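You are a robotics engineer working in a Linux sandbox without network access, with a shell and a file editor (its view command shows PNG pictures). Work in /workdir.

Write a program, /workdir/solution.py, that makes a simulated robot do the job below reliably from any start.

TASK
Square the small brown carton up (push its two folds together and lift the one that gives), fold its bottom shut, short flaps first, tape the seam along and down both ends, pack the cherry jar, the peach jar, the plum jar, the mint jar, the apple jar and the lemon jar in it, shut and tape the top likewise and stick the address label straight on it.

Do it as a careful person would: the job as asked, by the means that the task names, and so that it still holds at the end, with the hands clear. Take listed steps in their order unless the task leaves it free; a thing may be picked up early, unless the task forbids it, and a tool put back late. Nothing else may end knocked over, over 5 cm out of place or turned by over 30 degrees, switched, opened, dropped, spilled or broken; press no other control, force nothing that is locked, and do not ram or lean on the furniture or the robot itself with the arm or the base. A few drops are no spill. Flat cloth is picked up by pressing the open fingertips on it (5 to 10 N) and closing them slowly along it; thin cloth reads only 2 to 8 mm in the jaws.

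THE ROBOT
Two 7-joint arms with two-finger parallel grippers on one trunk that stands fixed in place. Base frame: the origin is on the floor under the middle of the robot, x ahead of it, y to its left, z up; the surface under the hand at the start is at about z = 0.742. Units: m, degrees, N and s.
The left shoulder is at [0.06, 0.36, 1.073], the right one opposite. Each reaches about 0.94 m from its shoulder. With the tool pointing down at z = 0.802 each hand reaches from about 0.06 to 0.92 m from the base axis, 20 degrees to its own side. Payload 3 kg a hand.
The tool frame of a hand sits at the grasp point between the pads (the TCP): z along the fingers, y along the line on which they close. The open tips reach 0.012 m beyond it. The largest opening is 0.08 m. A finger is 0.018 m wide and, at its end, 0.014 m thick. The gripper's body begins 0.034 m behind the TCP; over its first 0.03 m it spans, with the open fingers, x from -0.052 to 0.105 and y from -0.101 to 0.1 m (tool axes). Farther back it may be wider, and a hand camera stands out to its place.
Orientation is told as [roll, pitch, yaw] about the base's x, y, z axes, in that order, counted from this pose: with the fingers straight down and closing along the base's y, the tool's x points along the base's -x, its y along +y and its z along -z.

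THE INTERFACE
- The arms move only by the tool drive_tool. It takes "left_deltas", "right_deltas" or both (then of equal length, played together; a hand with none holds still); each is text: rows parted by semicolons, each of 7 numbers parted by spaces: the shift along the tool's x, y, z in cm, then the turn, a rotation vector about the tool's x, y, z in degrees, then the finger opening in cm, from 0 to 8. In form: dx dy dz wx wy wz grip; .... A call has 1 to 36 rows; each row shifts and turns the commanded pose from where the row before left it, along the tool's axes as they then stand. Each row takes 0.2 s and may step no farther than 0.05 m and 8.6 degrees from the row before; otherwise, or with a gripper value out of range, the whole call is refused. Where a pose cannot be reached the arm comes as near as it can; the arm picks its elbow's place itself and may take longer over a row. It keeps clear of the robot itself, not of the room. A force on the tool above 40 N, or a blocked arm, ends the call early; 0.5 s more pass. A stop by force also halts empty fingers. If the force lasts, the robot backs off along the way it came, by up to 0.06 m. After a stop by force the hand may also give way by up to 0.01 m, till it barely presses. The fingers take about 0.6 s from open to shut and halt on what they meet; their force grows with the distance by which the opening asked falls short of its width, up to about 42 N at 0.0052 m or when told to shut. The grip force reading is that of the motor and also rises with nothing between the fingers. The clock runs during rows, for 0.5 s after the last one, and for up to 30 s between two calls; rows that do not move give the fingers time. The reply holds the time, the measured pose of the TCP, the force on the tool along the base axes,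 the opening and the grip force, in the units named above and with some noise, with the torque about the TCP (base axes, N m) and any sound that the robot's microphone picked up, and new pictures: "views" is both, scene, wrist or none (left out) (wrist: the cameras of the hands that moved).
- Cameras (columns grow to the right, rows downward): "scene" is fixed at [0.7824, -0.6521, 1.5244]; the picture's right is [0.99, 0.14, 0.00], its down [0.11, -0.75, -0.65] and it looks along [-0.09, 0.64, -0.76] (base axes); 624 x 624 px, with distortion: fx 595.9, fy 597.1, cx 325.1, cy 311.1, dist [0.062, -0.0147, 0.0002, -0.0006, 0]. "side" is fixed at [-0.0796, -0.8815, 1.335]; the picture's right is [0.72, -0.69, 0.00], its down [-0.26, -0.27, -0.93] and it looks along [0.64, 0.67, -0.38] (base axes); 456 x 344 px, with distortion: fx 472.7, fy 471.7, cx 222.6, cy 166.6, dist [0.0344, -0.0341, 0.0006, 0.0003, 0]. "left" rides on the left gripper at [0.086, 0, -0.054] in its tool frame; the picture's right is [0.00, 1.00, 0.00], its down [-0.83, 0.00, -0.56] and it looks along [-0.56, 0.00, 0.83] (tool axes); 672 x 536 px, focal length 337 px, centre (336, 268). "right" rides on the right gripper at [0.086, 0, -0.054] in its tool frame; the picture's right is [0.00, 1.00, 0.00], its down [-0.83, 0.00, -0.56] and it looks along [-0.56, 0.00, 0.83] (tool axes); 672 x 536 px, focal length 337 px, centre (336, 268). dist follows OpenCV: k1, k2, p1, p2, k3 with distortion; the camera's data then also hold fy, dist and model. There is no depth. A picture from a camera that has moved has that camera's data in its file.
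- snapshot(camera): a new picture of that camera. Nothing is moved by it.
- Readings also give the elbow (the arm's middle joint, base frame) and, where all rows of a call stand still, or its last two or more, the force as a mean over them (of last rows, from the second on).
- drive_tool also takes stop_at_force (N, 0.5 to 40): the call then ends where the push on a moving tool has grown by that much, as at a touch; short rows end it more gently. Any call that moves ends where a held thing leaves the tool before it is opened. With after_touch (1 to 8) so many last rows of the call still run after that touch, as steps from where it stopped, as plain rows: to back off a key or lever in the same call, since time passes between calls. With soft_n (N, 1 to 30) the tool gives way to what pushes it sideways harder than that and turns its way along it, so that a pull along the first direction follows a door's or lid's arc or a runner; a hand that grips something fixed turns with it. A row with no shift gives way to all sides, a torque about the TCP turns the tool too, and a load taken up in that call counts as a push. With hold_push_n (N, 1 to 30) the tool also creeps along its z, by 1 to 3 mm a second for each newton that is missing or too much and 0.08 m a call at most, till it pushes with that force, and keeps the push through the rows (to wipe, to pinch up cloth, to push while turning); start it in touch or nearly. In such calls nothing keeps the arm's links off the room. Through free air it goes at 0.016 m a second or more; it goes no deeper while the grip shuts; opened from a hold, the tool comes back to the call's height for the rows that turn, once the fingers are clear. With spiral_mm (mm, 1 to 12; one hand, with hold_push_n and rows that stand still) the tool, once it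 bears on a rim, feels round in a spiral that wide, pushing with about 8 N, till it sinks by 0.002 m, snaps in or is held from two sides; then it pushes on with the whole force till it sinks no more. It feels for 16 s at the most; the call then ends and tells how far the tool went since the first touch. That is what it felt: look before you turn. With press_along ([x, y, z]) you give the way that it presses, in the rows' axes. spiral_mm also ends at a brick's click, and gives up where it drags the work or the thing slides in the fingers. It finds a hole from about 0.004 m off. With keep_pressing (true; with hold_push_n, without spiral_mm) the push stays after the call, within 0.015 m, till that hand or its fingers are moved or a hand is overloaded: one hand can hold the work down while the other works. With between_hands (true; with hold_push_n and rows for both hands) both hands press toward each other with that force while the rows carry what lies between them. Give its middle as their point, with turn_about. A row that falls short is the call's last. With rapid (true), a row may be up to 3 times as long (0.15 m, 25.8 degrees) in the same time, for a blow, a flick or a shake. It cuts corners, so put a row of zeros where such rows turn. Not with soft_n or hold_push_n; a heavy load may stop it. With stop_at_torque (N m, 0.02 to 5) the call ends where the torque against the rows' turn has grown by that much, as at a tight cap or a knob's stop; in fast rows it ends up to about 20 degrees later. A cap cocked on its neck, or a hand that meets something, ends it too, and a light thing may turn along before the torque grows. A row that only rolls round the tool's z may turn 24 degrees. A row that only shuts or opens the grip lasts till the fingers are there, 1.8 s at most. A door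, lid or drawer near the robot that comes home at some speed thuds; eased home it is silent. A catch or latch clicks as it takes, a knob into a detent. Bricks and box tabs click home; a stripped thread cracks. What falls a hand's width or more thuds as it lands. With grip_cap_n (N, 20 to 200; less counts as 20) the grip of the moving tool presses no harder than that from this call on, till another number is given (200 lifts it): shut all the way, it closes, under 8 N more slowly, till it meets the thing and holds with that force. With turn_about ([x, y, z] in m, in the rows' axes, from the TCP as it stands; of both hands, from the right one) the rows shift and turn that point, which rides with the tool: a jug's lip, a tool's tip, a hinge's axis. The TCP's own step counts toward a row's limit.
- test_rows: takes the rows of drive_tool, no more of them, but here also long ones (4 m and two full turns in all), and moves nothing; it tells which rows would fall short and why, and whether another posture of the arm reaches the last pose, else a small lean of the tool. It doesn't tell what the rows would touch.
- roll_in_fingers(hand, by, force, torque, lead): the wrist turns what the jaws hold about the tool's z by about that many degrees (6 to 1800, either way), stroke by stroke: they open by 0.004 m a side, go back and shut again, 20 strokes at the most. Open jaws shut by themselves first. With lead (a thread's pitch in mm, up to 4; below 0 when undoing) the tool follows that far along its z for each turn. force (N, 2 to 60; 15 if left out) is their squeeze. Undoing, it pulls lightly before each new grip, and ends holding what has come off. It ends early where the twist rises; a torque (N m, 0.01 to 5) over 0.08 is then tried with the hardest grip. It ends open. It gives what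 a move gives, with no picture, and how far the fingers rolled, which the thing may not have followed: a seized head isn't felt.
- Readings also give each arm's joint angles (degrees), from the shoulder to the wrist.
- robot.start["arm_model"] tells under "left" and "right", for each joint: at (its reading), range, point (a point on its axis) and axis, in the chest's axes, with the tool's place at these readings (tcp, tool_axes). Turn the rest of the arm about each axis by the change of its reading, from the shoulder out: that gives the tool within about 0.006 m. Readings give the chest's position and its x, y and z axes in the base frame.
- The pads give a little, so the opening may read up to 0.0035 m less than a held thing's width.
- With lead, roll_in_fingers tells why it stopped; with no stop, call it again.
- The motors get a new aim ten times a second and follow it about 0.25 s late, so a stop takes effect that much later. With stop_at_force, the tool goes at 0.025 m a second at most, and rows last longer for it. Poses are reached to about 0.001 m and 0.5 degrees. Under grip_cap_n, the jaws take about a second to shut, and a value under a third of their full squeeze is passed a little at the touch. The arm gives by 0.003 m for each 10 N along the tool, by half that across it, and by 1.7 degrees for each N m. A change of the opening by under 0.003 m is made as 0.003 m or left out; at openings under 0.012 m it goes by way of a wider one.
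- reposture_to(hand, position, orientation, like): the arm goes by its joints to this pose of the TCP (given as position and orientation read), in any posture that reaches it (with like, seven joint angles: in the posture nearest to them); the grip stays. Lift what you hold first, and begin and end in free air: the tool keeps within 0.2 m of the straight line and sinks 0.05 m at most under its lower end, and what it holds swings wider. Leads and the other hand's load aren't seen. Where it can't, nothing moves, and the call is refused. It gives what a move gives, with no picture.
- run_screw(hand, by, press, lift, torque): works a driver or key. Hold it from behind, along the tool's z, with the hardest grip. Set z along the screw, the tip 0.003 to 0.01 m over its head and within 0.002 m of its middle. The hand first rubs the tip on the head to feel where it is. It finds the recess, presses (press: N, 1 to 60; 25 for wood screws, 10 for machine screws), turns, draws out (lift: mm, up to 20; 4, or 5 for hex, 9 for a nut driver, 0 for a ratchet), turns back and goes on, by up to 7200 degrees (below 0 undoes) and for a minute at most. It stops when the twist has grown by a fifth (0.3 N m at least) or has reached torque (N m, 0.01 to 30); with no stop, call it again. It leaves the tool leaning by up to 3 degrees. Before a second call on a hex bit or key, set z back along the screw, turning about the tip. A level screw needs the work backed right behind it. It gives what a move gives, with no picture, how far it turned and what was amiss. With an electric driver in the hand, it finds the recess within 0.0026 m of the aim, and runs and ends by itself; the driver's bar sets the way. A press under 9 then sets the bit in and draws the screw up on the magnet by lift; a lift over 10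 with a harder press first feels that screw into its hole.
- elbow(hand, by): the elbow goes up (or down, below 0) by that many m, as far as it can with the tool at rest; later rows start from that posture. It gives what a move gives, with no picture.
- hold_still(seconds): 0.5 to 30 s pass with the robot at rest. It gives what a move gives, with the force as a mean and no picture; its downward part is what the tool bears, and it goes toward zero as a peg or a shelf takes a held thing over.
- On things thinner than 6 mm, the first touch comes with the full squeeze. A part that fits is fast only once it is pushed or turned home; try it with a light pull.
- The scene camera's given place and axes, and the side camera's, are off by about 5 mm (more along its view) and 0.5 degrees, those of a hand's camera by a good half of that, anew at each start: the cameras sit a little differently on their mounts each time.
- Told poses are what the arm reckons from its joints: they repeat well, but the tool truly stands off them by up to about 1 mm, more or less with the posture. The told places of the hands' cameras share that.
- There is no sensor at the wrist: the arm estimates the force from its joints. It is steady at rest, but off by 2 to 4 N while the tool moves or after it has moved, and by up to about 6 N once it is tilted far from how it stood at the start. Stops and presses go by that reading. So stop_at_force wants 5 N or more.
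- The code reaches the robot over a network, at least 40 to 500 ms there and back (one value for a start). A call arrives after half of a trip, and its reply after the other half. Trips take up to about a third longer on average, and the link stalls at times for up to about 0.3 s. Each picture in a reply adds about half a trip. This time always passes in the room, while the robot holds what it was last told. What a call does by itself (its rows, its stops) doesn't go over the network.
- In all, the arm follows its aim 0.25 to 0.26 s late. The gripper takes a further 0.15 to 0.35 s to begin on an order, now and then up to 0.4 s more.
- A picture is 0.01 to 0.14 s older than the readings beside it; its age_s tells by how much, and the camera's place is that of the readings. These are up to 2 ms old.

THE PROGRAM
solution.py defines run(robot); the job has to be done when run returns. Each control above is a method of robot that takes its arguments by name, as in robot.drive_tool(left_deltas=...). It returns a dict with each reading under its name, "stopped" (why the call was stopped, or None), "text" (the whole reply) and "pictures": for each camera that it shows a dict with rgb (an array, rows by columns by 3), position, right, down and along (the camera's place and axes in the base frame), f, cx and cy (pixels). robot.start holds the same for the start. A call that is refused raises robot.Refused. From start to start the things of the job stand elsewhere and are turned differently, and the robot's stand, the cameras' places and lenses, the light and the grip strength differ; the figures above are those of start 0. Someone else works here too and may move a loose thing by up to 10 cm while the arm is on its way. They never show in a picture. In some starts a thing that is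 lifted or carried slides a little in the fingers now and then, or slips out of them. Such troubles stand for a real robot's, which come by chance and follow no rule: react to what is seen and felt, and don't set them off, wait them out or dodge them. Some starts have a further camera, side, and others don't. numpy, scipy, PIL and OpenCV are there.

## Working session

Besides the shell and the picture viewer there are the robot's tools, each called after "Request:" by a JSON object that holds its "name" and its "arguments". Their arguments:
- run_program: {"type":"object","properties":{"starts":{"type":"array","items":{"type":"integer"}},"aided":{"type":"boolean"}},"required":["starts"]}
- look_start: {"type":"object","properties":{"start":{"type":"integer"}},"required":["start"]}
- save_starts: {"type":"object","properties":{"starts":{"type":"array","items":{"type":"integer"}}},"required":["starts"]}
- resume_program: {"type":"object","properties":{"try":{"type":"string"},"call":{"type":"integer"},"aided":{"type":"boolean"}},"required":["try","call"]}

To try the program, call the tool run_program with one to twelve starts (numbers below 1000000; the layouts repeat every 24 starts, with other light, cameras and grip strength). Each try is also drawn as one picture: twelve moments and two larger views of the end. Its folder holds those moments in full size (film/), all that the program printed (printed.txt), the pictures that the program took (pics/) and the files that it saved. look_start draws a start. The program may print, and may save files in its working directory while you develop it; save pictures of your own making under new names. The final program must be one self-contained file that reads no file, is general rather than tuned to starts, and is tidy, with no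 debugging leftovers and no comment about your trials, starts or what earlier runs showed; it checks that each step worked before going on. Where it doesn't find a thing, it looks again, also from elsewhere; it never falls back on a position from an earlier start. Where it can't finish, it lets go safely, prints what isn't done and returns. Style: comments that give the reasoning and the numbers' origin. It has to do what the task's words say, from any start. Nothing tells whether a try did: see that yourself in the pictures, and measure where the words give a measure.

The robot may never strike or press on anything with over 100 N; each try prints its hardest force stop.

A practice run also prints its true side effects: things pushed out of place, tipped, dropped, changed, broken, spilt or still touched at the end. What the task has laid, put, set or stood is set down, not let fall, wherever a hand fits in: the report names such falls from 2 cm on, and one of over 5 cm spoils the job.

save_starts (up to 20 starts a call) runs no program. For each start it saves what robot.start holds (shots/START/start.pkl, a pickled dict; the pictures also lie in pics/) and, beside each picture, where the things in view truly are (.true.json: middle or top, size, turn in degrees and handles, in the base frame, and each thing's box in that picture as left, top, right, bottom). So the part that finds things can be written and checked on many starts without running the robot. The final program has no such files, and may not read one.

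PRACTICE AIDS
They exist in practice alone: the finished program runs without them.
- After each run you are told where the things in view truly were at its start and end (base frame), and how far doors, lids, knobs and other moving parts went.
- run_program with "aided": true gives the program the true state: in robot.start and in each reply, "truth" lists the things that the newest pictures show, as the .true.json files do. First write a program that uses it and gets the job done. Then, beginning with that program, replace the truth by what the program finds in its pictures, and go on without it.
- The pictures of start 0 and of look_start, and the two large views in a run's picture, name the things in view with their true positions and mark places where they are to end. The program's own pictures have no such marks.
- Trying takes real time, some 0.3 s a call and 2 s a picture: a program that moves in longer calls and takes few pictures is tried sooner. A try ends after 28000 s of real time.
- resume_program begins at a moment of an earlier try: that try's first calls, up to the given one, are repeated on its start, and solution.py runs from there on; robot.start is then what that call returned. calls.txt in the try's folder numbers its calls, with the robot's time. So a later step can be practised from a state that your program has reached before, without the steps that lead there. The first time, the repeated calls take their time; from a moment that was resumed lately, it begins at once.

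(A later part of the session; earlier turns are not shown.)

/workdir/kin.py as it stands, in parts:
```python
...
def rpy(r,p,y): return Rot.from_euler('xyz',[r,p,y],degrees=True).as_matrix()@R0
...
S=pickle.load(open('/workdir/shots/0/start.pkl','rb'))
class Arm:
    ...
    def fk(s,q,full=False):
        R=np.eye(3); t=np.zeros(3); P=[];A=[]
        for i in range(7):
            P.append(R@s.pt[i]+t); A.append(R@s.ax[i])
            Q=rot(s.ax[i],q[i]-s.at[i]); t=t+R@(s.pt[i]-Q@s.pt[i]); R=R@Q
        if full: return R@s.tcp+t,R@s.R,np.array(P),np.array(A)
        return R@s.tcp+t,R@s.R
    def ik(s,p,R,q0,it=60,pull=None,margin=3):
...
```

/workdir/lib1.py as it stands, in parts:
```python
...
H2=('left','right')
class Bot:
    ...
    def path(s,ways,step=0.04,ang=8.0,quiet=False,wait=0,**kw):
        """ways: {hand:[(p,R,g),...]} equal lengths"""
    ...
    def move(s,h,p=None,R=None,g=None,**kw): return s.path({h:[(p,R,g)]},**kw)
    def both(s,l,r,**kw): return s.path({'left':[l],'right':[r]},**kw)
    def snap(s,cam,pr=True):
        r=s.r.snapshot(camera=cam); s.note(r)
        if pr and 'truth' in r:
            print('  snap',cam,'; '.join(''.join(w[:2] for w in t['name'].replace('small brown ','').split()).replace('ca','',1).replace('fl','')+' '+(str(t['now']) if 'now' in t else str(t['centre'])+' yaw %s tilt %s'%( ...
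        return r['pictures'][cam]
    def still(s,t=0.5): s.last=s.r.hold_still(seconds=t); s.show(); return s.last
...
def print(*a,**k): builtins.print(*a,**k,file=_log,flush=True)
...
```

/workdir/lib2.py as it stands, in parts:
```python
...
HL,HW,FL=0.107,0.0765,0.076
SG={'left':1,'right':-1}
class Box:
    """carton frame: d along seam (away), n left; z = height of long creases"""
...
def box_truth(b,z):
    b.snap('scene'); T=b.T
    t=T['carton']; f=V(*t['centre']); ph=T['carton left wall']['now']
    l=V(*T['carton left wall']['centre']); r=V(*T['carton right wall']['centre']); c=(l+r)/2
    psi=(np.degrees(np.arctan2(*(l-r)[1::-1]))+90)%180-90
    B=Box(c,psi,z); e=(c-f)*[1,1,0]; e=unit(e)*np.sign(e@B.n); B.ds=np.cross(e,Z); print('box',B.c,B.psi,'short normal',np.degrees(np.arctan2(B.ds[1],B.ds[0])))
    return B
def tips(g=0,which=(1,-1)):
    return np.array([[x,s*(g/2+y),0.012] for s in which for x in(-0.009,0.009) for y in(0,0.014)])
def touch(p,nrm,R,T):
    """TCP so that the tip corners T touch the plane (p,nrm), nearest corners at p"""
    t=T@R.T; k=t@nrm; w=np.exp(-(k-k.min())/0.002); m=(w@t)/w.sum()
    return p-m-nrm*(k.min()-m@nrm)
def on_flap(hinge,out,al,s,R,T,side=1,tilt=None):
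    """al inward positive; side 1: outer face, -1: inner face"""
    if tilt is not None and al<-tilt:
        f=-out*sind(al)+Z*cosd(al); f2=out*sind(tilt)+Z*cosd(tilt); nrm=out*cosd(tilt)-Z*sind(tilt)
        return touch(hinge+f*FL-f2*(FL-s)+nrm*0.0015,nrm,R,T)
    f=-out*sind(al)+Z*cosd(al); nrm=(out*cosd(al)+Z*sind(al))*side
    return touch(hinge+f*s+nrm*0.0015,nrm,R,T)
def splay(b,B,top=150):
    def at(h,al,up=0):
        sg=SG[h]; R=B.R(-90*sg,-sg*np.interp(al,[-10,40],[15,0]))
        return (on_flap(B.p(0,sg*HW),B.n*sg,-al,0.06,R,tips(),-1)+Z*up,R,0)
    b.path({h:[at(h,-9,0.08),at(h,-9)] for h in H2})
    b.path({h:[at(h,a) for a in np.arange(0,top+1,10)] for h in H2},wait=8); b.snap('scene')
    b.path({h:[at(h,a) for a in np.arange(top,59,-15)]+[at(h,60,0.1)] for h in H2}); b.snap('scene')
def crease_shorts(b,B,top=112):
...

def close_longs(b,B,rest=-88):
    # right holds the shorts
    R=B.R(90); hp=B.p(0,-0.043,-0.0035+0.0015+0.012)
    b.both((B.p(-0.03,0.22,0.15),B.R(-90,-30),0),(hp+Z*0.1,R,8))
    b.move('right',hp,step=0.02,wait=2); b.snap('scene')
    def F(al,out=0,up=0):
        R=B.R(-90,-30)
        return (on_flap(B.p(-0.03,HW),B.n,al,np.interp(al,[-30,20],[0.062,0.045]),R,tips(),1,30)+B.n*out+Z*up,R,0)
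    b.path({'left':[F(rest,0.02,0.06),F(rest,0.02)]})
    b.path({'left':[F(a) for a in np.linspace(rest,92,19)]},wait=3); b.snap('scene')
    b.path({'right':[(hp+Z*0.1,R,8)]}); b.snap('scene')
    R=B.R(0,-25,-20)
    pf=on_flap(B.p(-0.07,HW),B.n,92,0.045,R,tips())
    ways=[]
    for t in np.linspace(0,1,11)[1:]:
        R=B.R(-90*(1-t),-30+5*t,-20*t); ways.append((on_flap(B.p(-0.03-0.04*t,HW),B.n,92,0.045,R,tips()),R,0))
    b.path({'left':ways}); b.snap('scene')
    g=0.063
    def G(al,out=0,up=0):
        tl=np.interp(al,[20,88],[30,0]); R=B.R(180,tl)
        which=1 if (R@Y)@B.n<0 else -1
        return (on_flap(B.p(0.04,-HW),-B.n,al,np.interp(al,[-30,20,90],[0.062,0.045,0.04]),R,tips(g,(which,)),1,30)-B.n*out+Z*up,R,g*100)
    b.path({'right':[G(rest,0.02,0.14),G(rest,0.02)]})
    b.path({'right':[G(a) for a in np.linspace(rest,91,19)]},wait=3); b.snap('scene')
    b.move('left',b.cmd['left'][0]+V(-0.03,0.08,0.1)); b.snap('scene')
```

```bash
cd /workdir; W=160 ./lg; ./rp
```

```text
/workdir/runs/028_start0
  snap scene  [0.644, -0.079, 0.863] yaw 4.0 tilt 90; frbo -83.8; babo -83.0; lebo -7.8; bawa 97.2; ribo -9.4; lewa 82.8; riwa 82.8
box [ 0.6475 -0.002   0.9085] 4.295840511271507 short normal -2.602562202499767
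   l [0.7867, 0.0141, 0.9714] [23.9, 0.0, -175.7] F [1.9, 1.7, 14.0] T [1.0, 0.26, -0.04] g 0.0 29.1 [-1, 56, 39, 63, -12, 58, -150]  
   r [0.5033, -0.0064, 0.9627] [9.9, -20.0, 4.2] F [-0.6, 0.3, -1.2] T [-0.11, -0.16, -0.04] g 0.0003 0.0 [7, 6, 30, 137, -19, 16, 48]  
   l [0.7009, 0.0039, 0.9026] [8.0, 0.0, -175.6] F [1.4, 0.7, 4.8] T [0.02, -0.04, 0.05] g 0.0 29.8 [-10, 56, 53, 82, -42, 59, -128]  
   r [0.5902, -0.009, 0.9061] [8.2, -20.3, 4.0] F [-1.4, 0.7, 3.2] T [-0.02, -0.11, 0.03] g 0.0 0.0 [13, 23, 19, 122, -32, 16, 53]  
  snap scene  [0.667, -0.084, 0.863] yaw 8.0 tilt 90; lebo 113.7; ribo 109.0; lewa 90.6; riwa 90.6; bawa 89.4; babo -82.8; frbo -83.6
   l [0.7396, 0.001, 1.0672] [18.6, -0.1, -175.7] F [-1.7, 0.9, 0.9] T [-0.02, 0.0, 0.2] g 0.0 29.8 [-12, 54, 62, 67, -33, 70, -135]  
   r [0.5515, -0.0044, 1.0607] [9.2, -20.1, 4.1] F [-1.5, 0.5, -1.2] T [-0.14, -0.13, -0.09] g 0.0003 0.0 [5, 2, 31, 125, -7, 31, 36]  
  snap scene  [0.667, -0.084, 0.863] yaw 7.0 tilt 90; lebo 63.7; ribo 61.0; lewa 90.4; babo -82.8; riwa 90.4; frbo -83.6; bawa 89.6
  snap scene  [0.667, -0.084, 0.863] yaw 7.0 tilt 90; lebo 63.7; ribo 61.0; lewa 90.4; babo -82.8; riwa 90.4; frbo -83.6; bawa 89.6
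box [ 0.657  -0.0075  0.9085] 7.258030107651251 short normal 7.447416850195167
   l [0.6542, 0.1248, 1.0621] [14.2, -21.9, -122.6] F [-0.9, 1.0, 0.1] T [0.02, 0.1, 0.17] g 0.0 29.5 [-48, 34, 74, 108, -11, 52, -94] stopped in row 9 (left ha
   r [0.6201, -0.0329, 1.0344] [-0.5, -9.2, 62.3] F [-2.5, -2.4, -2.0] T [0.21, -0.14, -0.02] g 0.08 0.1 [-4, 18, 36, 106, -8, 51, -27] stopped in row 9 (left h
   r [0.6196, -0.032, 1.0355] [-0.6, -9.3, 62.3] F [-1.6, -1.3, -0.1] T [0.05, -0.16, -0.01] g 0.08 0.0 [-3, 18, 36, 106, -8, 51, -27] stopped in row 1 (left ha
  snap scene  [0.667, -0.084, 0.863] yaw 7.0 tilt 90; lebo 63.7; babo -82.8; frbo -83.6; ribo 61.0; lewa 90.4; bawa 89.6; riwa 90.4
   l [0.6522, 0.1251, 1.0599] [13.8, -22.2, -121.0] F [0.1, 0.5, -0.2] T [-0.13, 0.06, 0.04] g 0.0 29.6 [-49, 34, 74, 109, -11, 51, -92] stopped in row 2 (left 
   l [0.6498, 0.1247, 1.0549] [13.2, -22.7, -119.6] F [0.2, 1.3, 0.0] T [-0.06, -0.03, -0.03] g 0.0 29.1 [-49, 33, 74, 110, -10, 50, -91] stopped in row 2 (left
  snap scene  [0.667, -0.084, 0.863] yaw 7.0 tilt 90; lebo 63.7; babo -82.8; frbo -83.6; ribo 61.0; lewa 90.4; bawa 89.6; riwa 90.4
   r [0.6619, -0.0507, 1.0185] [0.0, 0.1, 97.2] F [-1.9, 0.1, -0.6] T [-0.2, -0.13, -0.04] g 0.08 0.1 [-2, 30, 36, 91, -19, 66, -59]  
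  snap scene  [0.667, -0.084, 0.863] yaw 7.0 tilt 90; frbo -83.6; ribo 61.0; lebo 63.7; babo -82.8; lewa 90.4; riwa 90.4; bawa 89.6
   l [0.5879, 0.0093, 0.927] [-24.8, -20.1, 7.4] F [0.2, 0.5, 0.5] T [-0.13, 0.15, 0.15] g 0.0 29.0 [14, 20, 21, 129, 13, 1, 22]  
  snap scene  [0.65, -0.089, 0.863] yaw 25.0 tilt 90; lebo 63.4; bawa 93.1; babo -85.7; ribo 60.8; lewa 86.9; frbo -83.4; riwa 86.9
   r [0.7148, -0.1458, 0.9246] [-29.9, -0.1, -172.9] F [-0.8, -0.6, -2.8] T [0.15, -0.07, -0.01] g 0.0629 0.1 [-34, 51, 57, 97, -14, 49, -168]  
   r [0.6968, 0.0, 0.9228] [0.2, 0.2, -173.0] F [-1.5, -1.1, 2.5] T [-0.25, -0.17, 0.04] g 0.0632 0.5 [2, 49, 39, 78, -32, 64, -142]  
  snap scene  [0.652, -0.074, 0.863] yaw 28.0 tilt 90; ribo 85.8; lebo 63.3; riwa 87.4; bawa 92.6; babo -84.4; lewa 87.4; frbo -83.4
SHORT ['left hand out of reach, approached as far as the arm can: row 1 (row 1: the arm would meet the other arm; short by 0.011 m and 0.0 degrees)']
   l [0.5821, 0.0227, 0.9432] [-24.9, -20.2, 7.4] F [1.0, 0.5, 0.7] T [-0.01, 0.15, 0.16] g 0.0 29.5 [10, 17, 25, 131, 15, 2, 20]  
  snap scene  [0.652, -0.074, 0.863] yaw 28.0 tilt 90; ribo 85.9; lebo 63.3; riwa 87.4; babo -82.9; bawa 92.6; frbo -83.4; lewa 87.4
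139 288.0 s snapshot;
```

```bash
cd /workdir; grep -o "stopped.*" runs/028_start0/log.txt | sort | uniq -c | cut -c1-260; cat runs/028_start0/calls.txt | tail -22 | tr '\n' ';'
```

```text
      1 stopped in row 1 (left hand): the arm was blocked; the commanded pose is now the measured one 
      2 stopped in row 2 (left hand): the arm was blocked; the commanded pose is now the measured one 
      2 stopped in row 9 (left hand): the arm was blocked; the commanded pose is now the measured one 
118 252.3 s snapshot;119 256.1 s drive_tool;120 262.1 s drive_tool;121 262.2 s snapshot;122 264.8 s drive_tool;123 265.0 s snapshot;124 265.1 s snapshot;125 267.6 s drive_tool;126 268.3 s drive_tool;127 268.5 s snapshot;128 269.4 s drive_tool;129 270.3 s drive_tool;130 270.5 s snapshot;131 272.1 s drive_tool;132 272.3 s snapshot;133 277.9 s drive_tool;134 278.0 s snapshot;135 281.9 s drive_tool;136 286.9 s drive_tool;137 287.0 s snapshot;138 287.9 s drive_tool;139 288.0 s snapshot;
```

```bash
cd /workdir; cat > sim.py <<'E'
"""offline kinematic stand-in for the robot: postures, reach, arm-arm and arm-wall clearance"""
import numpy as np, kin
from kin import Rot,Arm,rot
from scipy.spatial import cKDTree
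R0=np.diag([-1.,1,-1])
def boxpts(x,y,z,d=0.008):
    g=[np.linspace(a,b,max(2,int((b-a)/d)+1)) for a,b in(x,y,z)]
    P=np.stack(np.meshgrid(*g,indexing='ij'),-1).reshape(-1,3)
    on=np.zeros(len(P),bool)
    for i in range(3): on|=(P[:,i]==g[i][0])|(P[:,i]==g[i][-1])
    return P[on]
def _body():
    B=boxpts((-.031,.031),(-.1,.1),(-.1,-.034)); B[:,0]*=np.interp(abs(B[:,1]),[0.03,0.1],[1,0.65])
    a=np.linspace(0,6.28,24); W=np.array([[.045*np.cos(t),.045*np.sin(t),z] for t in a for z in np.arange(-.26,-.1,.012)])
    return np.vstack([B,boxpts((-.052,-.028),(-.016,.016),(-.077,-.04)),boxpts((.079,.105),(-.013,.013),(-.075,-.049)),boxpts((.03,.08),(-.01,.01),(-.085,-.07)),W])
BODY=_body()
def fingers(g):
    F=boxpts((-.009,.009),(0,1),(-.034,.012),0.006); F=F[(F[:,1]==0)|(F[:,1]==1)]; F[:,1]=g/2+F[:,1]*np.interp(F[:,2],[-.02,.008],[.026,.014])
    return np.vstack([F,F*[1,-1,1]])
def links(A,q):
    p,R,P,_=A.fk(q,True); S=[]
    for a,b,r in((1,2,.06),(2,3,.06),(3,4,.055),(4,6,.055)):
        for t in np.linspace(0,1,7): S.append([*(P[a]+(P[b]-P[a])*t),r])
    return np.array(S),p,R,P
class Fake:
    def __init__(s,start=kin.S,wall=0.53,q=None):
        s.A={h:Arm(h,start) for h in('left','right')}; s.q={h:np.array(q[h] if q else start[h+'_joint angles'],float) for h in s.A}
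        s.g={h:0.08 for h in s.A}; s.cmd={h:s.A[h].fk(s.q[h]) for h in s.A}; s.wall=wall; s.start=s.reply(); s.extra=None; s.env=None; s.n=0; s.verbose=True
    def reply(s):
        r={'stopped':None,'text':'','clock':0,'pictures':{}}
        for h in s.A:
            p,R=s.cmd[h]; r[h+'_position']=list(np.round(p,4)); r[h+'_orientation']=list(Rot.from_matrix(R@R0.T).as_euler('xyz',degrees=True))
            r[h+'_wrist_force']=r[h+'_torque']=[0,0,0]; r[h+'_opening']=s.g[h]; r[h+'_grip_force']=0; r[h+'_joint angles']=list(s.q[h]); r[h+'_elbow']=list(s.A[h].fk(s.q[h],True)[2][3])
        return r
    def measure(s,m):
        L={h:links(s.A[h],s.q[h]) for h in s.A}; H={h:np.vstack([BODY,fingers(s.g[h])])@L[h][2].T+L[h][1] for h in s.A}
        if s.extra is not None: H['left']=np.vstack([H['left'],s.extra@L['left'][2].T+L['left'][1]])
        l,r=L['left'][0],L['right'][0]
        d=min((np.linalg.norm(l[:,None,:3]-r[None,:,:3],axis=2)-l[:,3:]-r[:,3]).min(),(cKDTree(H['left']).query(r[:,:3])[0]-r[:,3]).min(),(cKDTree(H['right']).query(l[:,:3])[0]-l[:,3]).min(),cKDTree(H['left']).query(H['right'][::2])[0].min())
        v={'arms':d,'wall':s.wall-max((l[7:,1]+l[7:,3]).max(),H['left'][:,1].max())}
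        for h in s.A:
            v[h[0]+'lim']=np.minimum(s.q[h]-s.A[h].lim[:,0],s.A[h].lim[:,1]-s.q[h]).min()/1000; v[h[0]+'q4']=s.q[h][3]/1000; v[h[0]+'q6']=s.q[h][5]/1000
            v[h[0]+'z']=min(H[h][:len(BODY),2].min(),(L[h][0][:,2]-L[h][0][:,3]).min())-0.742
            if s.env: v[h[0]+'env']=s.env(H[h][:len(BODY)])
        for k in v: m[k]=min(m.get(k,9),v[k])
    def say(s,m,tag):
        s.n+=1
        if s.verbose: print('%3d'%s.n,tag,' '.join('%s %d'%(k,v*1000) for k,v in m.items() if k in('arms','wall') or (k[0] in tag and v<{'lim':.012,'q4':.055,'q6':.012,'z':.08,'env':.02}[k[1:]])),*[h[0]+str(np.round(s.q[h]).astype(int).tolist()).replace(' ','') for h in s.A if h[0] in tag])
    def drive_tool(s,left_deltas=None,right_deltas=None,**k):
        rows={h:[[float(v) for v in r.split()] for r in d.split(';')] for h,d in(('left',left_deltas),('right',right_deltas)) if d}; m={}; bad=''
        for i in range(len(next(iter(rows.values())))):
            for h in rows:
                r=rows[h][i]; p,R=s.cmd[h]
                for t in(.5,1):
                    c=(p+R@np.array(r[:3])/100*t,R@Rot.from_rotvec(np.array(r[3:6])*t,degrees=True).as_matrix())
                    s.q[h],ok=s.A[h].ik(*c,s.q[h])
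                s.cmd[h]=c; s.g[h]=r[6]/100
                if not ok and h not in bad: bad+=' FAIL %s ROW %d'%(h,i)
            s.measure(m)
        s.say(m,''.join(h[0] for h in rows)+bad.upper()); return s.reply()
    def elbow(s,hand,by):
        A=s.A[hand]; q=s.q[hand]; z0=A.fk(q,True)[2][3][2]; m={}
        for _ in range(150):
            p,R,P,Ax=A.fk(q,True); n=np.linalg.svd(np.vstack([np.cross(Ax,p-P).T,Ax.T]))[2][-1]
            c=[A.ik(*s.cmd[hand],q+sg*2*n)[0] for sg in(1,-1)]; zs=[A.fk(x,True)[2][3][2]*np.sign(by) for x in c]; i=int(np.argmax(zs))
            if zs[i]<=P[3][2]*np.sign(by)+1e-5 or abs(P[3][2]-z0)>=abs(by): break
            q=c[i]
        s.q[hand]=q; s.measure(m); s.say(m,hand[0]+' ELBOW'); return s.reply()
    def reposture_to(s,hand,position,orientation,like):
        c=(np.array(position),kin.rpy(*orientation)); q,ok=s.A[hand].ik(*c,np.array(like,float),pull=np.array(like,float)); q0=s.q[hand]; m={}
        for t in np.linspace(0,1,10): s.q[hand]=q0+(q-q0)*t; s.measure(m)
        s.cmd[hand]=c; s.say(m,hand[0]+' REPOST'+('' if ok else ' FAIL')); return s.reply()
    def hold_still(s,seconds): return s.reply()
    def snapshot(s,camera): return {'pictures':{camera:None}}
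E
cat > /tmp/t.py <<'E'
import sys; sys.path.insert(0,'/workdir')
import sim,kin,numpy as np
A=kin.Arm('left')
for q in ([-28,45,40,110,0,50,0],[-48,34,74,108,-11,52,-94]):
    l=sim.links(A,np.array(q,float)); print(np.round(l[3],3).tolist(),(l[0][7:,1]+l[0][7:,3]).max())
f=sim.Fake(q={'left':[14,20,21,129,13,1,22],'right':[2,49,39,78,-32,64,-142]}); m={}; f.g={'left':0,'right':.063}; f.measure(m); print(m)
f=sim.Fake(q={'left':[10,17,25,131,15,2,20],'right':[2,49,39,78,-32,64,-142]}); m={}; f.g={'left':0,'right':.063}; f.measure(m); print(m)
f=sim.Fake(q={'left':[-10,56,53,82,-42,59,-128],'right':[13,23,19,122,-32,16,53]}); m={}; f.g={'left':0,'right':0}; f.measure(m); print(m)
from lib2 import *
import lib1,lib2,builtins
f=sim.Fake(); b=Bot(f); B=Box((0.655,0),5,0.9085); B.ds=B.d
splay(b,B); f.elbow('left',.3); f.elbow('right',.3); crease_shorts(b,B); f.elbow('left',.3); f.elbow('right',.3);close_longs(b,B)
E
cd /tmp && python3 t.py
```

```text
[[0.06, 0.36, 1.073], [0.06, 0.36, 1.073], [0.257, 0.465, 1.296], [0.322, 0.439, 1.252], [0.591, 0.299, 1.003], [0.591, 0.299, 1.003], [0.64, 0.239, 0.888]] 0.5250041150759447
[[0.06, 0.36, 1.073], [0.06, 0.36, 1.073], [0.178, 0.491, 1.335], [0.25, 0.452, 1.322], [0.573, 0.251, 1.229], [0.573, 0.251, 1.229], [0.653, 0.17, 1.149]] 0.5514183800343839
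{'arms': np.float64(0.0235558137394067), 'wall': np.float64(0.13604128158475504), 'llim': np.float64(0.034), 'lq4': np.float64(0.129), 'lq6': np.float64(0.001), 'lz': np.float64(0.17084025266530756), 'rlim': np.float64(0.05), 'rq4': np.float64(0.078), 'rq6': np.float64(0.064), 'rz': np.float64(0.21182987430186628)}
{'arms': np.float64(0.030034402883639046), 'wall': np.float64(0.1259383084713563), 'llim': np.float64(0.035), 'lq4': np.float64(0.131), 'lq6': np.float64(0.002), 'lz': np.float64(0.1862058815622497), 'rlim': np.float64(0.05), 'rq4': np.float64(0.078), 'rq6': np.float64(0.064), 'rz': np.float64(0.21182987430186628)}
{'arms': np.float64(0.02498731334066279), 'wall': np.float64(0.06440290403976578), 'llim': np.float64(0.043), 'lq4': np.float64(0.082), 'lq6': np.float64(0.059), 'lz': np.float64(0.18271007139283224), 'rlim': np.float64(0.049), 'rq4': np.float64(0.122), 'rq6': np.float64(0.016), 'rz': np.float64(0.17494015740361124)}
  1 lr arms 39 wall 99 l[16,22,10,105,13,47,-69] r[11,25,14,101,10,51,-77]
  2 lr arms 52 wall 142 l[19,30,3,108,-3,42,-61] r[15,33,7,104,-5,44,-70]
  3 lr arms 123 wall 137 l[19,16,4,101,-1,64,-62] r[14,19,8,96,-3,65,-71]
  4 l ELBOW arms 127 wall 142 l[23,16,0,101,0,64,-63]
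  5 r ELBOW arms 127 wall 142 r[21,19,1,96,0,65,-73]
  6 lr arms 94 wall 143 lq4 54 l[9,52,19,63,9,57,-160] r[31,6,6,137,-9,15,38]
  7 lr arms 20 wall 144 l[19,43,12,82,-2,51,-147] r[31,23,2,122,-11,14,37]
  8 lr arms 20 wall 153 l[13,39,17,67,6,66,-152] r[29,3,6,124,-4,31,32]
  9 l ELBOW arms 56 wall 180 l[21,38,4,67,15,66,-156]
 10 r ELBOW arms 56 wall 180 r[29,3,6,124,-4,31,32]
 11 lr arms 62 wall 111 l[14,1,-6,122,37,55,-98] r[19,26,11,91,-5,64,-64]
 12 r arms 184 wall 111 r[20,32,10,96,-7,52,-63]
 13 l arms 144 wall 115 l[16,17,-2,125,50,39,-111]
 14 l arms 2 wall 133 l[25,24,3,113,45,35,-94]
 15 r arms 2 wall 163 r[19,26,11,91,-5,64,-64]
 16 l arms 1 wall 164 lq6 8 l[43,19,-6,125,57,9,-16]
 17 r arms 15 wall 179 r[-11,35,28,99,20,47,-186]
 18 r arms 24 wall 179 r[20,43,13,79,-10,60,-150]
 19 l arms 30 wall 96 lq6 10 l[44,-3,-15,139,34,17,-1]
```

```bash
cd /workdir
python3 - <<'E'
s=open('lib2.py').read()
i=s.index('def close_longs')
s=s[:i]+'''def up(b,hs=H2):
    for h in hs: b.last=b.r.elbow(hand=h,by=0.3)
def close_longs(b,B,rest=-88):
    R=B.R(90,12); hp=touch(B.p(0,-0.045,-0.002),Z,R,tips(0.08))
    b.both((B.p(-0.02,0.2,0.15),B.R(-90,-30),0),(hp+Z*0.1,R,8)); up(b)
    b.move('right',hp,step=0.02,wait=2); b.snap('scene')
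    def F(h,al,out=0,up=0):
        sg=SG[h]; tl=np.interp(al,[0,80],[30,42]); R=B.R(-90*sg,-tl*sg)
        return (on_flap(B.p(-0.02*sg,HW*sg),B.n*sg,al,np.interp(al,[-30,20],[0.062,0.045]),R,tips(),1,30)+B.n*sg*out+Z*up,R,0)
    b.path({'left':[F('left',rest,0.02,0.06),F('left',rest,0.02)]})
    b.path({'left':[F('left',a) for a in np.linspace(rest,92,19)]},wait=3); b.snap('scene')
    b.path({'right':[(hp+Z*0.08-B.n*0.03,R,8),F('right',rest,0.02,0.1),F('right',rest,0.02)]}); b.snap('scene')
    b.path({'right':[F('right',a) for a in np.linspace(rest,92,19)]},wait=12); b.snap('scene')
    b.path({h:[F(h,a) for a in (80,65,50,35,20,10)]+[F(h,10,0.03,0.08)] for h in H2}); b.snap('scene')
def straddle(b,B,a=0.03):
    R=B.R(180); hp=touch(B.p(a,0,0.0015),Z,R,tips(0.08))
    b.both((B.p(-0.05,0.25,0.2),rpy(0,0,0),8),(hp+Z*0.1,R,8)); up(b)
    b.move('right',hp-Z*0.001,step=0.015,wait=3); b.snap('scene')
'''
open('lib2.py','w').write(s)
E
cat > /tmp/t.py <<'E'
import sys; sys.path.insert(0,'/workdir')
import sim
from lib2 import *
f=sim.Fake(q={'left':[-12,54,62,67,-33,70,-135],'right':[5,2,31,125,-7,31,36]}); b=Bot(f); B=Box((0.657,-.0075),7,0.9085); B.ds=B.d
up(b);close_longs(b,B); straddle(b,B)
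E
(cd /tmp; python3 t.py)
cat > solution.py <<'E'
import sys; sys.path.insert(0,'/workdir')
from lib2 import *
def run(robot):
    b=Bot(robot)
    B=box_truth(b,0.9085); up(b)
    close_longs(b,B)
    B=box_truth(b,0.9085)
    straddle(b,B)
    b.move('right',b.cmd['right'][0]-Z*0.003,wait=3); b.snap('scene')
    b.snap('left')
E
```

```text
  1 l ELBOW arms 52 wall 183 l[22,38,2,68,16,66,-156]
  2 r ELBOW arms 52 wall 183 r[5,2,31,125,-7,31,36]
  3 lr arms 63 wall 114 l[18,3,-8,121,37,53,-94] r[-6,28,36,96,-6,57,-68]
  4 l ELBOW arms 179 wall 114 l[18,3,-8,121,37,53,-94]
  5 r ELBOW arms 179 wall 114 r[22,23,3,96,12,58,-78]
  6 r arms 182 wall 114 r[22,30,4,100,13,47,-81]
  7 l arms 154 wall 119 l[19,18,-4,124,51,38,-109]
  8 l arms 23 wall 139 l[22,25,5,112,65,36,-110]
  9 r arms 31 wall 159 r[4,32,6,101,35,52,-111]
 10 r arms 42 wall 159 r[8,35,14,98,46,49,-109]
 11 lr arms 44 wall 128 l[23,9,-4,117,41,47,-90] r[8,22,7,96,33,62,-99]
 12 lr arms 73 wall 101 l[22,-4,-8,118,-1,66,14] r[21,34,12,77,-7,69,-154]
 13 l ELBOW arms 73 wall 101 l[22,-4,-8,118,-1,66,14]
 14 r ELBOW arms 73 wall 101 r[28,34,2,77,-1,69,-157]
 15 r arms 79 wall 101 r[28,39,2,83,-2,58,-157]
```

Request:
{"name": "resume_program", "arguments": {"try": "028_start0", "call": 123, "aided": true}}

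```text
start 0: the program ran to its end; ended at 305 s after 26 calls; force stops 0; side effects: gift carton back bottom is still touched; gift carton front bottom is still touched; picture: runs/029_start0/film.png
truly, at the start (base frame, m): small brown carton middle [0.71, 0.045, 0.744], turned -90.0 degrees; cherry jar middle [0.645, 0.215, 0.77], turned -105.0 degrees; small brown carton inside top [0.67, 0.045, 0.82], turned -90.0 degrees; peach jar middle [0.736, 0.18, 0.77], turned -87.0 degrees; plum jar middle [0.809, 0.215, 0.77], turned -91.0 degrees; mint jar middle [0.636, -0.4, 0.77], turned -87.0 degrees; apple jar middle [0.667, -0.257, 0.77], turned -166.0 degrees; lemon jar middle [0.897, -0.303, 0.77], turned -11.0 degrees; address label middle [0.76, -0.395, 0.817], turned -90.0 degrees; small brown carton left bottom flap middle [0.63, 0.075, 0.75], turned to 0.0 degrees (shut 90.0, open 0.0); small brown carton front bottom flap middle [0.626, 0.045, 0.744], turned to 0.0 degrees (shut 90.0, open 0.0); small brown carton right bottom flap middle [0.63, -0.135, 0.746], turned to -0.0 degrees (shut 90.0, open 0.0); small brown carton back bottom flap middle [0.626, -0.105, 0.753], turned to 0.0 degrees (shut 90.0, open 0.0); small brown carton left wall middle [0.71, 0.075, 0.75], turned to 2.0 degrees (shut 90.0, open 0.0); label feeder middle [0.786, -0.395, 0.779], turned -90.0 degrees; small brown carton right wall middle [0.71, -0.135, 0.746], turned to 2.0 degrees (shut 90.0, open 0.0)
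truly, at the end (base frame, m): small brown carton middle [0.666, -0.058, 0.863], turned 13.0 degrees; cherry jar middle [0.584, 0.4, 0.77], turned -105.0 degrees; small brown carton inside top [0.649, 0.017, 0.903], turned 13.0 degrees; peach jar middle [0.661, 0.41, 0.77], turned -117.0 degrees; plum jar middle [0.585, 0.252, 0.77], turned -91.0 degrees; mint jar middle [0.681, -0.55, 0.77], turned -87.0 degrees; apple jar middle [0.6, -0.55, 0.77], turned -166.0 degrees; lemon jar middle [0.897, -0.303, 0.77], turned -11.0 degrees; address label middle [0.76, -0.395, 0.817], turned -90.0 degrees; small brown carton right bottom flap middle [0.719, 0.034, 0.905], turned to 89.7 degrees (shut 90.0, open 0.0); small brown carton front bottom flap middle [0.674, -0.095, 0.909], turned to -90.6 degrees (shut 90.0, open 0.0); small brown carton back bottom flap middle [0.647, 0.056, 0.909], turned to 90.0 degrees (shut 90.0, open 0.0); small brown carton right wall middle [0.757, 0.041, 0.863], turned to 87.4 degrees (shut 90.0, open 0.0); small brown carton left bottom flap middle [0.586, 0.001, 0.905], turned to 89.7 degrees (shut 90.0, open 0.0); small brown carton back wall middle [0.639, 0.094, 0.863], turned to 92.6 degrees (shut 90.0, open 0.0); small brown carton front top flap middle [0.666, -0.059, 0.78], turned to -1.7 degrees (shut 90.0, open 0.0)
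truly, parts that move: small brown carton left bottom flap turns from 90 (shut) to 0 (open) degrees: 0 at the start, -7.8 to 113.7 on the way, 89.7 at the end; small brown carton front bottom flap turns from 90 (shut) to 0 (open) degrees: 0 at the start, -108.1 to 0 on the way, -90.6 at the end; small brown carton right bottom flap turns from 90 (shut) to 0 (open) degrees: -0 at the start, -9.4 to 109 on the way, 89.7 at the end; small brown carton back bottom flap turns from 90 (shut) to 0 (open) degrees: 0 at the start, -83 to 90 on the way, 90 at the end; small brown carton left wall turns from 90 (shut) to 0 (open) degrees: 2 at the start, 2 to 90.6 on the way, 87.5 at the end; small brown carton right wall turns from 90 (shut) to 0 (open) degrees: 2 at the start, 2 to 90.6 on the way, 87.4 at the end; small brown carton back wall turns from 90 (shut) to 0 (open) degrees: 97.2 at the start, 89.4 to 97.2 on the way, 92.6 at the end; small brown carton left top flap turns from 90 (shut) to 0 (open) degrees: -0.7 at the start, -0.7 to -0.7 on the way, -0.7 at the end
```

```bash
cd /workdir; W=160 ./lg; ./rp
```

```text
/workdir/runs/029_start0
  snap scene  [0.667, -0.084, 0.863] yaw 7.0 tilt 90; lebo 63.7; ribo 61.0; lewa 90.4; babo -82.8; riwa 90.4; frbo -83.6; bawa 89.6
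box [ 0.657  -0.0075  0.9085] 7.258030107651251 short normal 7.447416850195167
   l [0.6111, 0.1884, 1.0569] [0.2, -29.9, -82.6] F [0.6, -0.2, 0.0] T [0.2, 0.15, 0.17] g 0.0 29.0 [0, 2, 11, 122, 36, 52, -94]  
   r [0.6626, -0.0483, 1.0197] [0.3, -12.1, 97.1] F [-2.6, -0.5, -0.7] T [0.02, -0.25, -0.07] g 0.08 0.0 [-8, 29, 39, 95, -7, 58, -67]  
   r [0.6624, -0.0487, 0.9201] [0.2, -12.0, 97.0] F [-1.5, 2.1, -0.7] T [-0.2, 0.01, -0.06] g 0.08 0.1 [1, 34, 28, 100, -5, 46, -70]  
  snap scene  [0.67, -0.084, 0.863] yaw 8.0 tilt 90; frbo -83.6; lebo 90.5; ribo 90.7; lewa 90.3; riwa 90.3; bawa 89.7; frto 1.1
   l [0.6142, 0.1689, 0.9031] [0.3, -29.9, -82.9] F [-0.7, 0.8, 1.7] T [0.1, 0.06, 0.08] g 0.0 29.5 [4, 18, 12, 125, 46, 34, -106]  
   l [0.6334, 0.0224, 0.9262] [0.1, -42.2, -83.0] F [-0.2, 3.5, 9.7] T [0.05, 0.13, 0.17] g 0.0 30.0 [6, 26, 22, 113, 57, 31, -106]  
  snap scene  [0.674, -0.1, 0.863] yaw 12.0 tilt 90; babo 89.1; lebo 89.9; bawa 92.6; ribo 90.2; frbo -83.6; lewa 87.4; riwa 87.4
   r [0.6992, -0.1852, 0.903] [0.2, -30.2, 97.1] F [0.7, -2.7, -1.8] T [0.24, 0.09, 0.02] g 0.0322 0.1 [-19, 36, 32, 102, 16, 47, -100]  
  snap scene  [0.674, -0.1, 0.863] yaw 12.0 tilt 90; babo 90.0; frbo -101.4; bawa 92.6; lebo 89.7; ribo 89.7; lewa 87.4; riwa 87.4
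   r [0.6807, -0.0376, 0.9229] [0.3, -41.6, 97.2] F [1.1, -0.7, 0.7] T [0.0, 0.15, 0.01] g 0.0 32.9 [-14, 41, 40, 99, 24, 42, -97]  
  snap scene  [0.674, -0.1, 0.863] yaw 12.0 tilt 90; babo 90.0; ribo 89.7; bawa 92.6; lebo 89.7; frbo -108.1; riwa 87.4; lewa 87.4
   l [0.6225, 0.1032, 1.0406] [0.2, -31.7, -82.7] F [0.6, -0.4, -0.5] T [-0.01, 0.02, 0.18] g 0.0 29.8 [6, 8, 13, 118, 38, 45, -89]  
   r [0.6915, -0.1185, 1.0411] [0.0, -31.7, 97.1] F [0.1, -1.4, -2.1] T [0.18, 0.09, 0.01] g 0.0 33.0 [-17, 26, 37, 97, 19, 58, -91]  
  snap scene  [0.674, -0.1, 0.863] yaw 12.0 tilt 90; babo 26.5; frbo -83.8; ribo 88.1; lebo 79.0; bawa 92.5; riwa 87.5; lewa 87.5
  snap scene  [0.674, -0.1, 0.863] yaw 12.0 tilt 90; babo 26.5; frbo -83.8; ribo 88.1; lebo 79.0; bawa 92.5; riwa 87.5; lewa 87.5
box [ 0.6615 -0.024   0.9085] 11.888658039627956 short normal 9.340026172805361
   l [0.5603, 0.2106, 1.1076] [-0.1, -0.2, 0.0] F [1.4, -0.5, -1.0] T [0.06, 0.14, 0.08] g 0.08 0.1 [4, -6, 12, 120, 1, 66, 16]  
   r [0.6915, -0.0184, 1.0217] [0.1, -0.3, -167.8] F [-0.3, 0.5, -2.6] T [-0.11, -0.05, 0.01] g 0.0797 0.2 [1, 40, 39, 77, -25, 72, -151]  
   r [0.691, -0.0184, 0.9233] [0.0, -0.1, -168.0] F [-0.9, -1.7, 3.6] T [-0.03, 0.06, 0.04] g 0.0797 0.5 [5, 43, 31, 83, -24, 60, -151]  
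  snap scene  [0.666, -0.058, 0.863] yaw 13.0 tilt 90; ribo 89.7; frbo -90.3; babo 89.9; riwa 87.4; lebo 89.7; bawa 92.6; frto -1.5
   r [0.6909, -0.0182, 0.9232] [0.0, 0.0, -168.0] F [-2.6, -2.2, 7.5] T [-0.07, 0.08, 0.04] g 0.08 0.5 [5, 43, 31, 83, -24, 60, -151]  
  snap scene  [0.666, -0.058, 0.863] yaw 13.0 tilt 90; ribo 89.7; frbo -90.6; babo 90.0; riwa 87.4; lebo 89.7; bawa 92.6; frto -1.7
  snap left  [0.666, -0.058, 0.863] yaw 13.0 tilt 90; ribo 89.7; frbo -90.6; babo 90.0; riwa 87.4; lebo 89.7; bawa 92.6; frto -1.7
149 304.6 s snapshot;
```

```bash
cd /workdir
python3 - <<'E'
s=open('lib2.py').read()
i=s.index('def close_longs')
s=s[:i]+'''def close_longs(b,B,rest=-88):
    R=B.R(90); hp=touch(B.p(0,-0.072,0.0015),Z,R,tips(0.08))
    b.both((B.p(-0.04,0.2,0.15),B.R(-90,-30),0),(hp+Z*0.1,R,8)); up(b)
    b.path({'right':[(hp+Z*0.05,R,8),(hp,R,8),(hp-Z*0.007,R,8)]},step=0.015,wait=2); b.snap('scene')
    def F(al,out=0,up=0,t=0):
        R=B.R(-90*(1-t),-np.interp(al,[0,80],[30,38])+10*t)
        return (on_flap(B.p(-0.04,HW),B.n,al,np.interp(al,[-30,20],[0.062,0.045]),R,tips(),1,30)+B.n*out+Z*up,R,0)
    b.path({'left':[F(rest,0.025,0.06),F(rest,0.025)]})
    b.path({'left':[F(a) for a in np.linspace(rest,90,19)]+[F(90,0,-0.006)]},wait=2); b.snap('scene')
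    g=0.07
    def G(al,out=0,up=0):
        tl=np.interp(al,[20,88],[30,0]); R=B.R(180,tl)
        which=1 if (R@Y)@B.n<0 else -1
        return (on_flap(B.p(0.055,-HW),-B.n,al,np.interp(al,[-30,20,90],[0.062,0.045,HW-g/2]),R,tips(g,(which,)),1,30)-B.n*out+Z*up,R,g*100)
    b.path({'right':[(hp+Z*0.07-B.n*0.02,R,8),G(rest,0.025,0.1)]}); up(b,['right'])
    b.path({'left':[F(90,0,-0.006,t) for t in np.linspace(0,1,13)[1:]]}); b.snap('scene')
    b.path({'right':[G(rest,0.025)]})
    b.path({'right':[G(a) for a in np.linspace(rest,90,19)]+[G(90,0,-0.006)]},wait=3); b.snap('scene')
    b.path({'left':[F(90,0.0,0.01,1),F(90,0.1,0.08,1)]}); b.snap('scene'); b.still()
'''
open('lib2.py','w').write(s)
E
sed -i 's/; straddle(b,B)//' /tmp/t.py; (cd /tmp; python3 t.py)
cat > solution.py <<'E'
import sys; sys.path.insert(0,'/workdir')
from lib2 import *
def run(robot):
    b=Bot(robot)
    B=box_truth(b,0.9085); up(b)
    close_longs(b,B)
    b.move('left',[0.66,0.3,1.0],rpy(0,0,0),g=8); up(b,['left'])
    b.snap('left')
    b.move('left',[0.75,0.3,0.95],rpy(0,0,0)); b.snap('left'); b.snap('right')
E
```

```text
  1 l ELBOW arms 52 wall 183 l[22,38,2,68,16,66,-156]
  2 r ELBOW arms 52 wall 183 r[5,2,31,125,-7,31,36]
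  3 lr arms 60 wall 108 l[19,-1,-7,125,37,52,-94] r[-3,27,33,94,-16,64,-63]
  4 l ELBOW arms 193 wall 108 l[19,-1,-7,125,37,52,-94]
  5 r ELBOW arms 193 wall 108 r[23,23,2,94,-1,63,-72]
  6 r arms 193 wall 108 r[23,30,2,99,-1,50,-71]
  7 l arms 178 wall 113 l[19,15,-4,128,53,37,-111]
  8 l arms 36 wall 135 l[24,23,4,115,61,33,-106]
  9 r arms 47 wall 161 r[-7,30,23,88,21,62,-185]
 10 r ELBOW arms 150 wall 161 r[7,29,4,88,31,65,-190]
 11 l arms 96 wall 163 l[40,24,-11,113,50,36,-2]
 12 r arms 63 wall 192 r[7,36,5,91,33,55,-195]
 13 r arms -18 wall 192 r[33,45,-6,74,5,61,-160]
 14 l arms -30 wall 137 l[37,8,-17,122,41,44,-2]
```

Request:
{"name": "resume_program", "arguments": {"try": "028_start0", "call": 123, "aided": true}}

```text
start 0: the program ran to its end; ended at 308 s after 27 calls; force stops 0; side effects: gift carton back bottom is still touched; gift carton front bottom is still touched; picture: runs/030_start0/film.png
truly, at the start (base frame, m): small brown carton middle [0.71, 0.045, 0.744], turned -90.0 degrees; cherry jar middle [0.645, 0.215, 0.77], turned -105.0 degrees; small brown carton inside top [0.67, 0.045, 0.82], turned -90.0 degrees; peach jar middle [0.736, 0.18, 0.77], turned -87.0 degrees; plum jar middle [0.809, 0.215, 0.77], turned -91.0 degrees; mint jar middle [0.636, -0.4, 0.77], turned -87.0 degrees; apple jar middle [0.667, -0.257, 0.77], turned -166.0 degrees; lemon jar middle [0.897, -0.303, 0.77], turned -11.0 degrees; address label middle [0.76, -0.395, 0.817], turned -90.0 degrees; small brown carton left bottom flap middle [0.63, 0.075, 0.75], turned to 0.0 degrees (shut 90.0, open 0.0); small brown carton front bottom flap middle [0.626, 0.045, 0.744], turned to 0.0 degrees (shut 90.0, open 0.0); small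 brown carton right bottom flap middle [0.63, -0.135, 0.746], turned to -0.0 degrees (shut 90.0, open 0.0); small brown carton back bottom flap middle [0.626, -0.105, 0.753], turned to 0.0 degrees (shut 90.0, open 0.0); small brown carton left wall middle [0.71, 0.075, 0.75], turned to 2.0 degrees (shut 90.0, open 0.0); label feeder middle [0.786, -0.395, 0.779], turned -90.0 degrees; small brown carton right wall middle [0.71, -0.135, 0.746], turned to 2.0 degrees (shut 90.0, open 0.0)
truly, at the end (base frame, m): small brown carton middle [0.661, -0.082, 0.864], turned 12.0 degrees; cherry jar middle [0.584, 0.4, 0.77], turned -105.0 degrees; small brown carton inside top [0.645, -0.007, 0.903], turned 12.0 degrees; peach jar middle [0.661, 0.41, 0.77], turned -117.0 degrees; plum jar middle [0.585, 0.252, 0.77], turned -91.0 degrees; mint jar middle [0.681, -0.55, 0.77], turned -87.0 degrees; apple jar middle [0.6, -0.55, 0.77], turned -166.0 degrees; lemon jar middle [0.897, -0.303, 0.77], turned -11.0 degrees; address label middle [0.76, -0.395, 0.817], turned -90.0 degrees; small brown carton right bottom flap middle [0.711, 0.008, 0.906], turned to 88.5 degrees (shut 90.0, open 0.0); small brown carton front bottom flap middle [0.654, -0.047, 0.923], turned to 69.4 degrees (shut 90.0, open 0.0); small brown carton back bottom flap middle [0.635, 0.034, 0.924], turned to 67.0 degrees (shut 90.0, open 0.0); small brown carton right wall middle [0.748, 0.016, 0.863], turned to 90.4 degrees (shut 90.0, open 0.0); small brown carton back wall middle [0.627, 0.068, 0.864], turned to 89.6 degrees (shut 90.0, open 0.0); small brown carton left bottom flap middle [0.577, -0.021, 0.907], turned to 88.4 degrees (shut 90.0, open 0.0); small brown carton right top flap middle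 [0.748, 0.016, 0.784], turned to 0.0 degrees (shut 90.0, open 0.0)
truly, parts that move: small brown carton left bottom flap turns from 90 (shut) to 0 (open) degrees: 0 at the start, 0 to 90 on the way, 88.4 at the end; small brown carton front bottom flap turns from 90 (shut) to 0 (open) degrees: 0 at the start, -87.6 to 71.4 on the way, 69.4 at the end; small brown carton right bottom flap turns from 90 (shut) to 0 (open) degrees: -0 at the start, -0 to 90 on the way, 88.5 at the end; small brown carton back bottom flap turns from 90 (shut) to 0 (open) degrees: 0 at the start, -82.8 to 90.3 on the way, 67 at the end; small brown carton left wall turns from 90 (shut) to 0 (open) degrees: 2 at the start, 2 to 90.4 on the way, 89.9 at the end; small brown carton right wall turns from 90 (shut) to 0 (open) degrees: 2 at the start, 2 to 90.4 on the way, 90.4 at the end; small brown carton back wall turns from 90 (shut) to 0 (open) degrees: 89.6 at the start, 89.6 to 90.4 on the way, 89.6 at the end; small brown carton front top flap turns from 90 (shut) to 0 (open) degrees: 0.2 at the start, 0.2 to 0.2 on the way, 0.2 at the end
```

```bash
cd /workdir; W=160 ./lg; ./rp
```

```text
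/workdir/runs/030_start0
  snap scene  [0.667, -0.084, 0.863] yaw 7.0 tilt 90; lebo 63.7; ribo 61.0; lewa 90.4; babo -82.8; riwa 90.4; frbo -83.6; bawa 89.6
box [ 0.657  -0.0075  0.9085] 7.258030107651251 short normal 7.447416850195167
   l [0.5917, 0.1852, 1.0572] [0.3, -30.1, -82.9] F [1.0, 0.2, 0.3] T [0.16, 0.12, 0.09] g 0.0 29.0 [2, -1, 10, 126, 38, 51, -94]  
   r [0.6669, -0.0798, 1.0219] [0.1, -0.3, 97.0] F [-2.2, -0.4, -1.0] T [-0.04, -0.2, -0.02] g 0.08 0.1 [-5, 28, 36, 93, -17, 65, -62]  
   r [0.6662, -0.0784, 0.9232] [0.0, -0.2, 97.0] F [-4.7, -0.2, 15.0] T [-0.18, 0.1, -0.08] g 0.0797 0.1 [7, 32, 21, 98, -14, 52, -64]  
  snap scene  [0.668, -0.083, 0.863] yaw 7.0 tilt 90; frbo -86.8; lebo 86.5; ribo 86.6; lewa 90.3; riwa 90.3; frto 0.2; bawa 89.7
   l [0.5935, 0.171, 0.9035] [0.4, -30.1, -82.9] F [0.0, 0.8, 0.9] T [-0.05, 0.17, 0.1] g 0.0 29.3 [3, 16, 13, 129, 48, 33, -108]  
   l [0.6138, 0.0206, 0.9256] [0.5, -38.1, -83.2] F [-3.7, 5.0, 15.6] T [0.01, 0.2, 0.1] g 0.0 29.3 [9, 24, 21, 116, 53, 29, -101]  
  snap scene  [0.668, -0.086, 0.863] yaw 7.0 tilt 90; babo 90.3; frbo -87.6; lebo 90.0; bawa 90.3; lewa 89.7; ribo 90.0; riwa 89.7
   r [0.7301, -0.1477, 1.026] [-30.3, -0.2, -172.7] F [-3.1, 1.2, -2.6] T [-0.13, -0.22, -0.21] g 0.0701 0.1 [-26, 38, 48, 88, 4, 60, -175]  
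   l [0.6171, 0.0137, 0.9265] [-28.2, -0.8, 7.3] F [3.3, 3.1, 11.3] T [0.14, 0.01, 0.02] g 0.0 29.9 [27, 23, 3, 114, 42, 32, 2]  
  snap scene  [0.662, -0.084, 0.863] yaw 12.0 tilt 90; babo 90.3; lebo 90.0; bawa 90.1; ribo 90.0; lewa 89.9; frbo -83.7; riwa 89.9
   r [0.7303, -0.1474, 0.9257] [-30.3, -0.1, -172.8] F [-0.5, -0.4, -1.2] T [0.12, 0.08, -0.15] g 0.0701 0.0 [-10, 39, 26, 92, 18, 52, -188]  
SHORT ['right hand out of reach, approached as far as the arm can: row 18 (row 18: the arm would meet the other arm; short by 0.006 m and 2.0 degrees)']
   r [0.7114, 0.0003, 0.9386] [-5.5, -0.1, -172.9] F [0.7, -2.9, 2.5] T [-0.21, 0.02, 0.0] g 0.0704 1.0 [-13, 66, 70, 73, -57, 75, -135]  
  snap scene  [0.661, -0.083, 0.863] yaw 12.0 tilt 90; babo 90.3; ribo 90.0; lebo 90.0; frbo 71.4; bawa 90.1; riwa 89.9; lewa 89.9
   l [0.6008, 0.1128, 1.0055] [-28.2, -0.3, 7.2] F [-0.2, 1.1, -0.7] T [0.05, -0.04, 0.05] g 0.0 29.1 [22, 8, -1, 123, 39, 42, 0]  
  snap scene  [0.661, -0.082, 0.863] yaw 12.0 tilt 90; ribo 88.6; frbo 70.1; babo 67.4; riwa 90.4; bawa 89.6; lebo 88.4; rito 0.0
   l [0.601, 0.1124, 1.0057] [-28.1, -0.3, 7.2] F [0.1, 1.4, -0.6] T [0.03, 0.01, 0.05] g 0.0 28.9 [22, 8, -1, 123, 39, 42, 0]  
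   r [0.7109, 0.0009, 0.9396] [-5.7, 0.0, -172.9] F [0.0, -1.7, 3.8] T [-0.03, 0.07, -0.05] g 0.0704 1.6 [-13, 66, 70, 73, -57, 75, -135]  
   l [0.6601, 0.2994, 0.9986] [0.0, -0.1, 0.1] F [0.0, -0.5, 0.1] T [0.07, 0.21, 0.14] g 0.08 0.1 [20, 14, -15, 112, 4, 55, 3]  
  snap left  [0.661, -0.082, 0.863] yaw 12.0 tilt 90; ribo 88.6; frbo 69.7; babo 67.2; riwa 90.4; bawa 89.6; lebo 88.4; rito 0.0
   l [0.7494, 0.3002, 0.9497] [0.0, -0.1, 0.1] F [-0.9, 1.6, -1.5] T [-0.14, -0.1, 0.16] g 0.08 0.1 [16, 33, -13, 91, 8, 57, 0]  
  snap left  [0.661, -0.082, 0.864] yaw 12.0 tilt 90; ribo 88.5; frbo 69.4; babo 67.0; riwa 90.4; bawa 89.6; lebo 88.4; rito 0.0
  snap right  [0.661, -0.082, 0.864] yaw 12.0 tilt 90; ribo 88.5; frbo 69.4; babo 67.0; riwa 90.4; bawa 89.6; lebo 88.4; rito 0.0
150 308.4 s snapshot;
```

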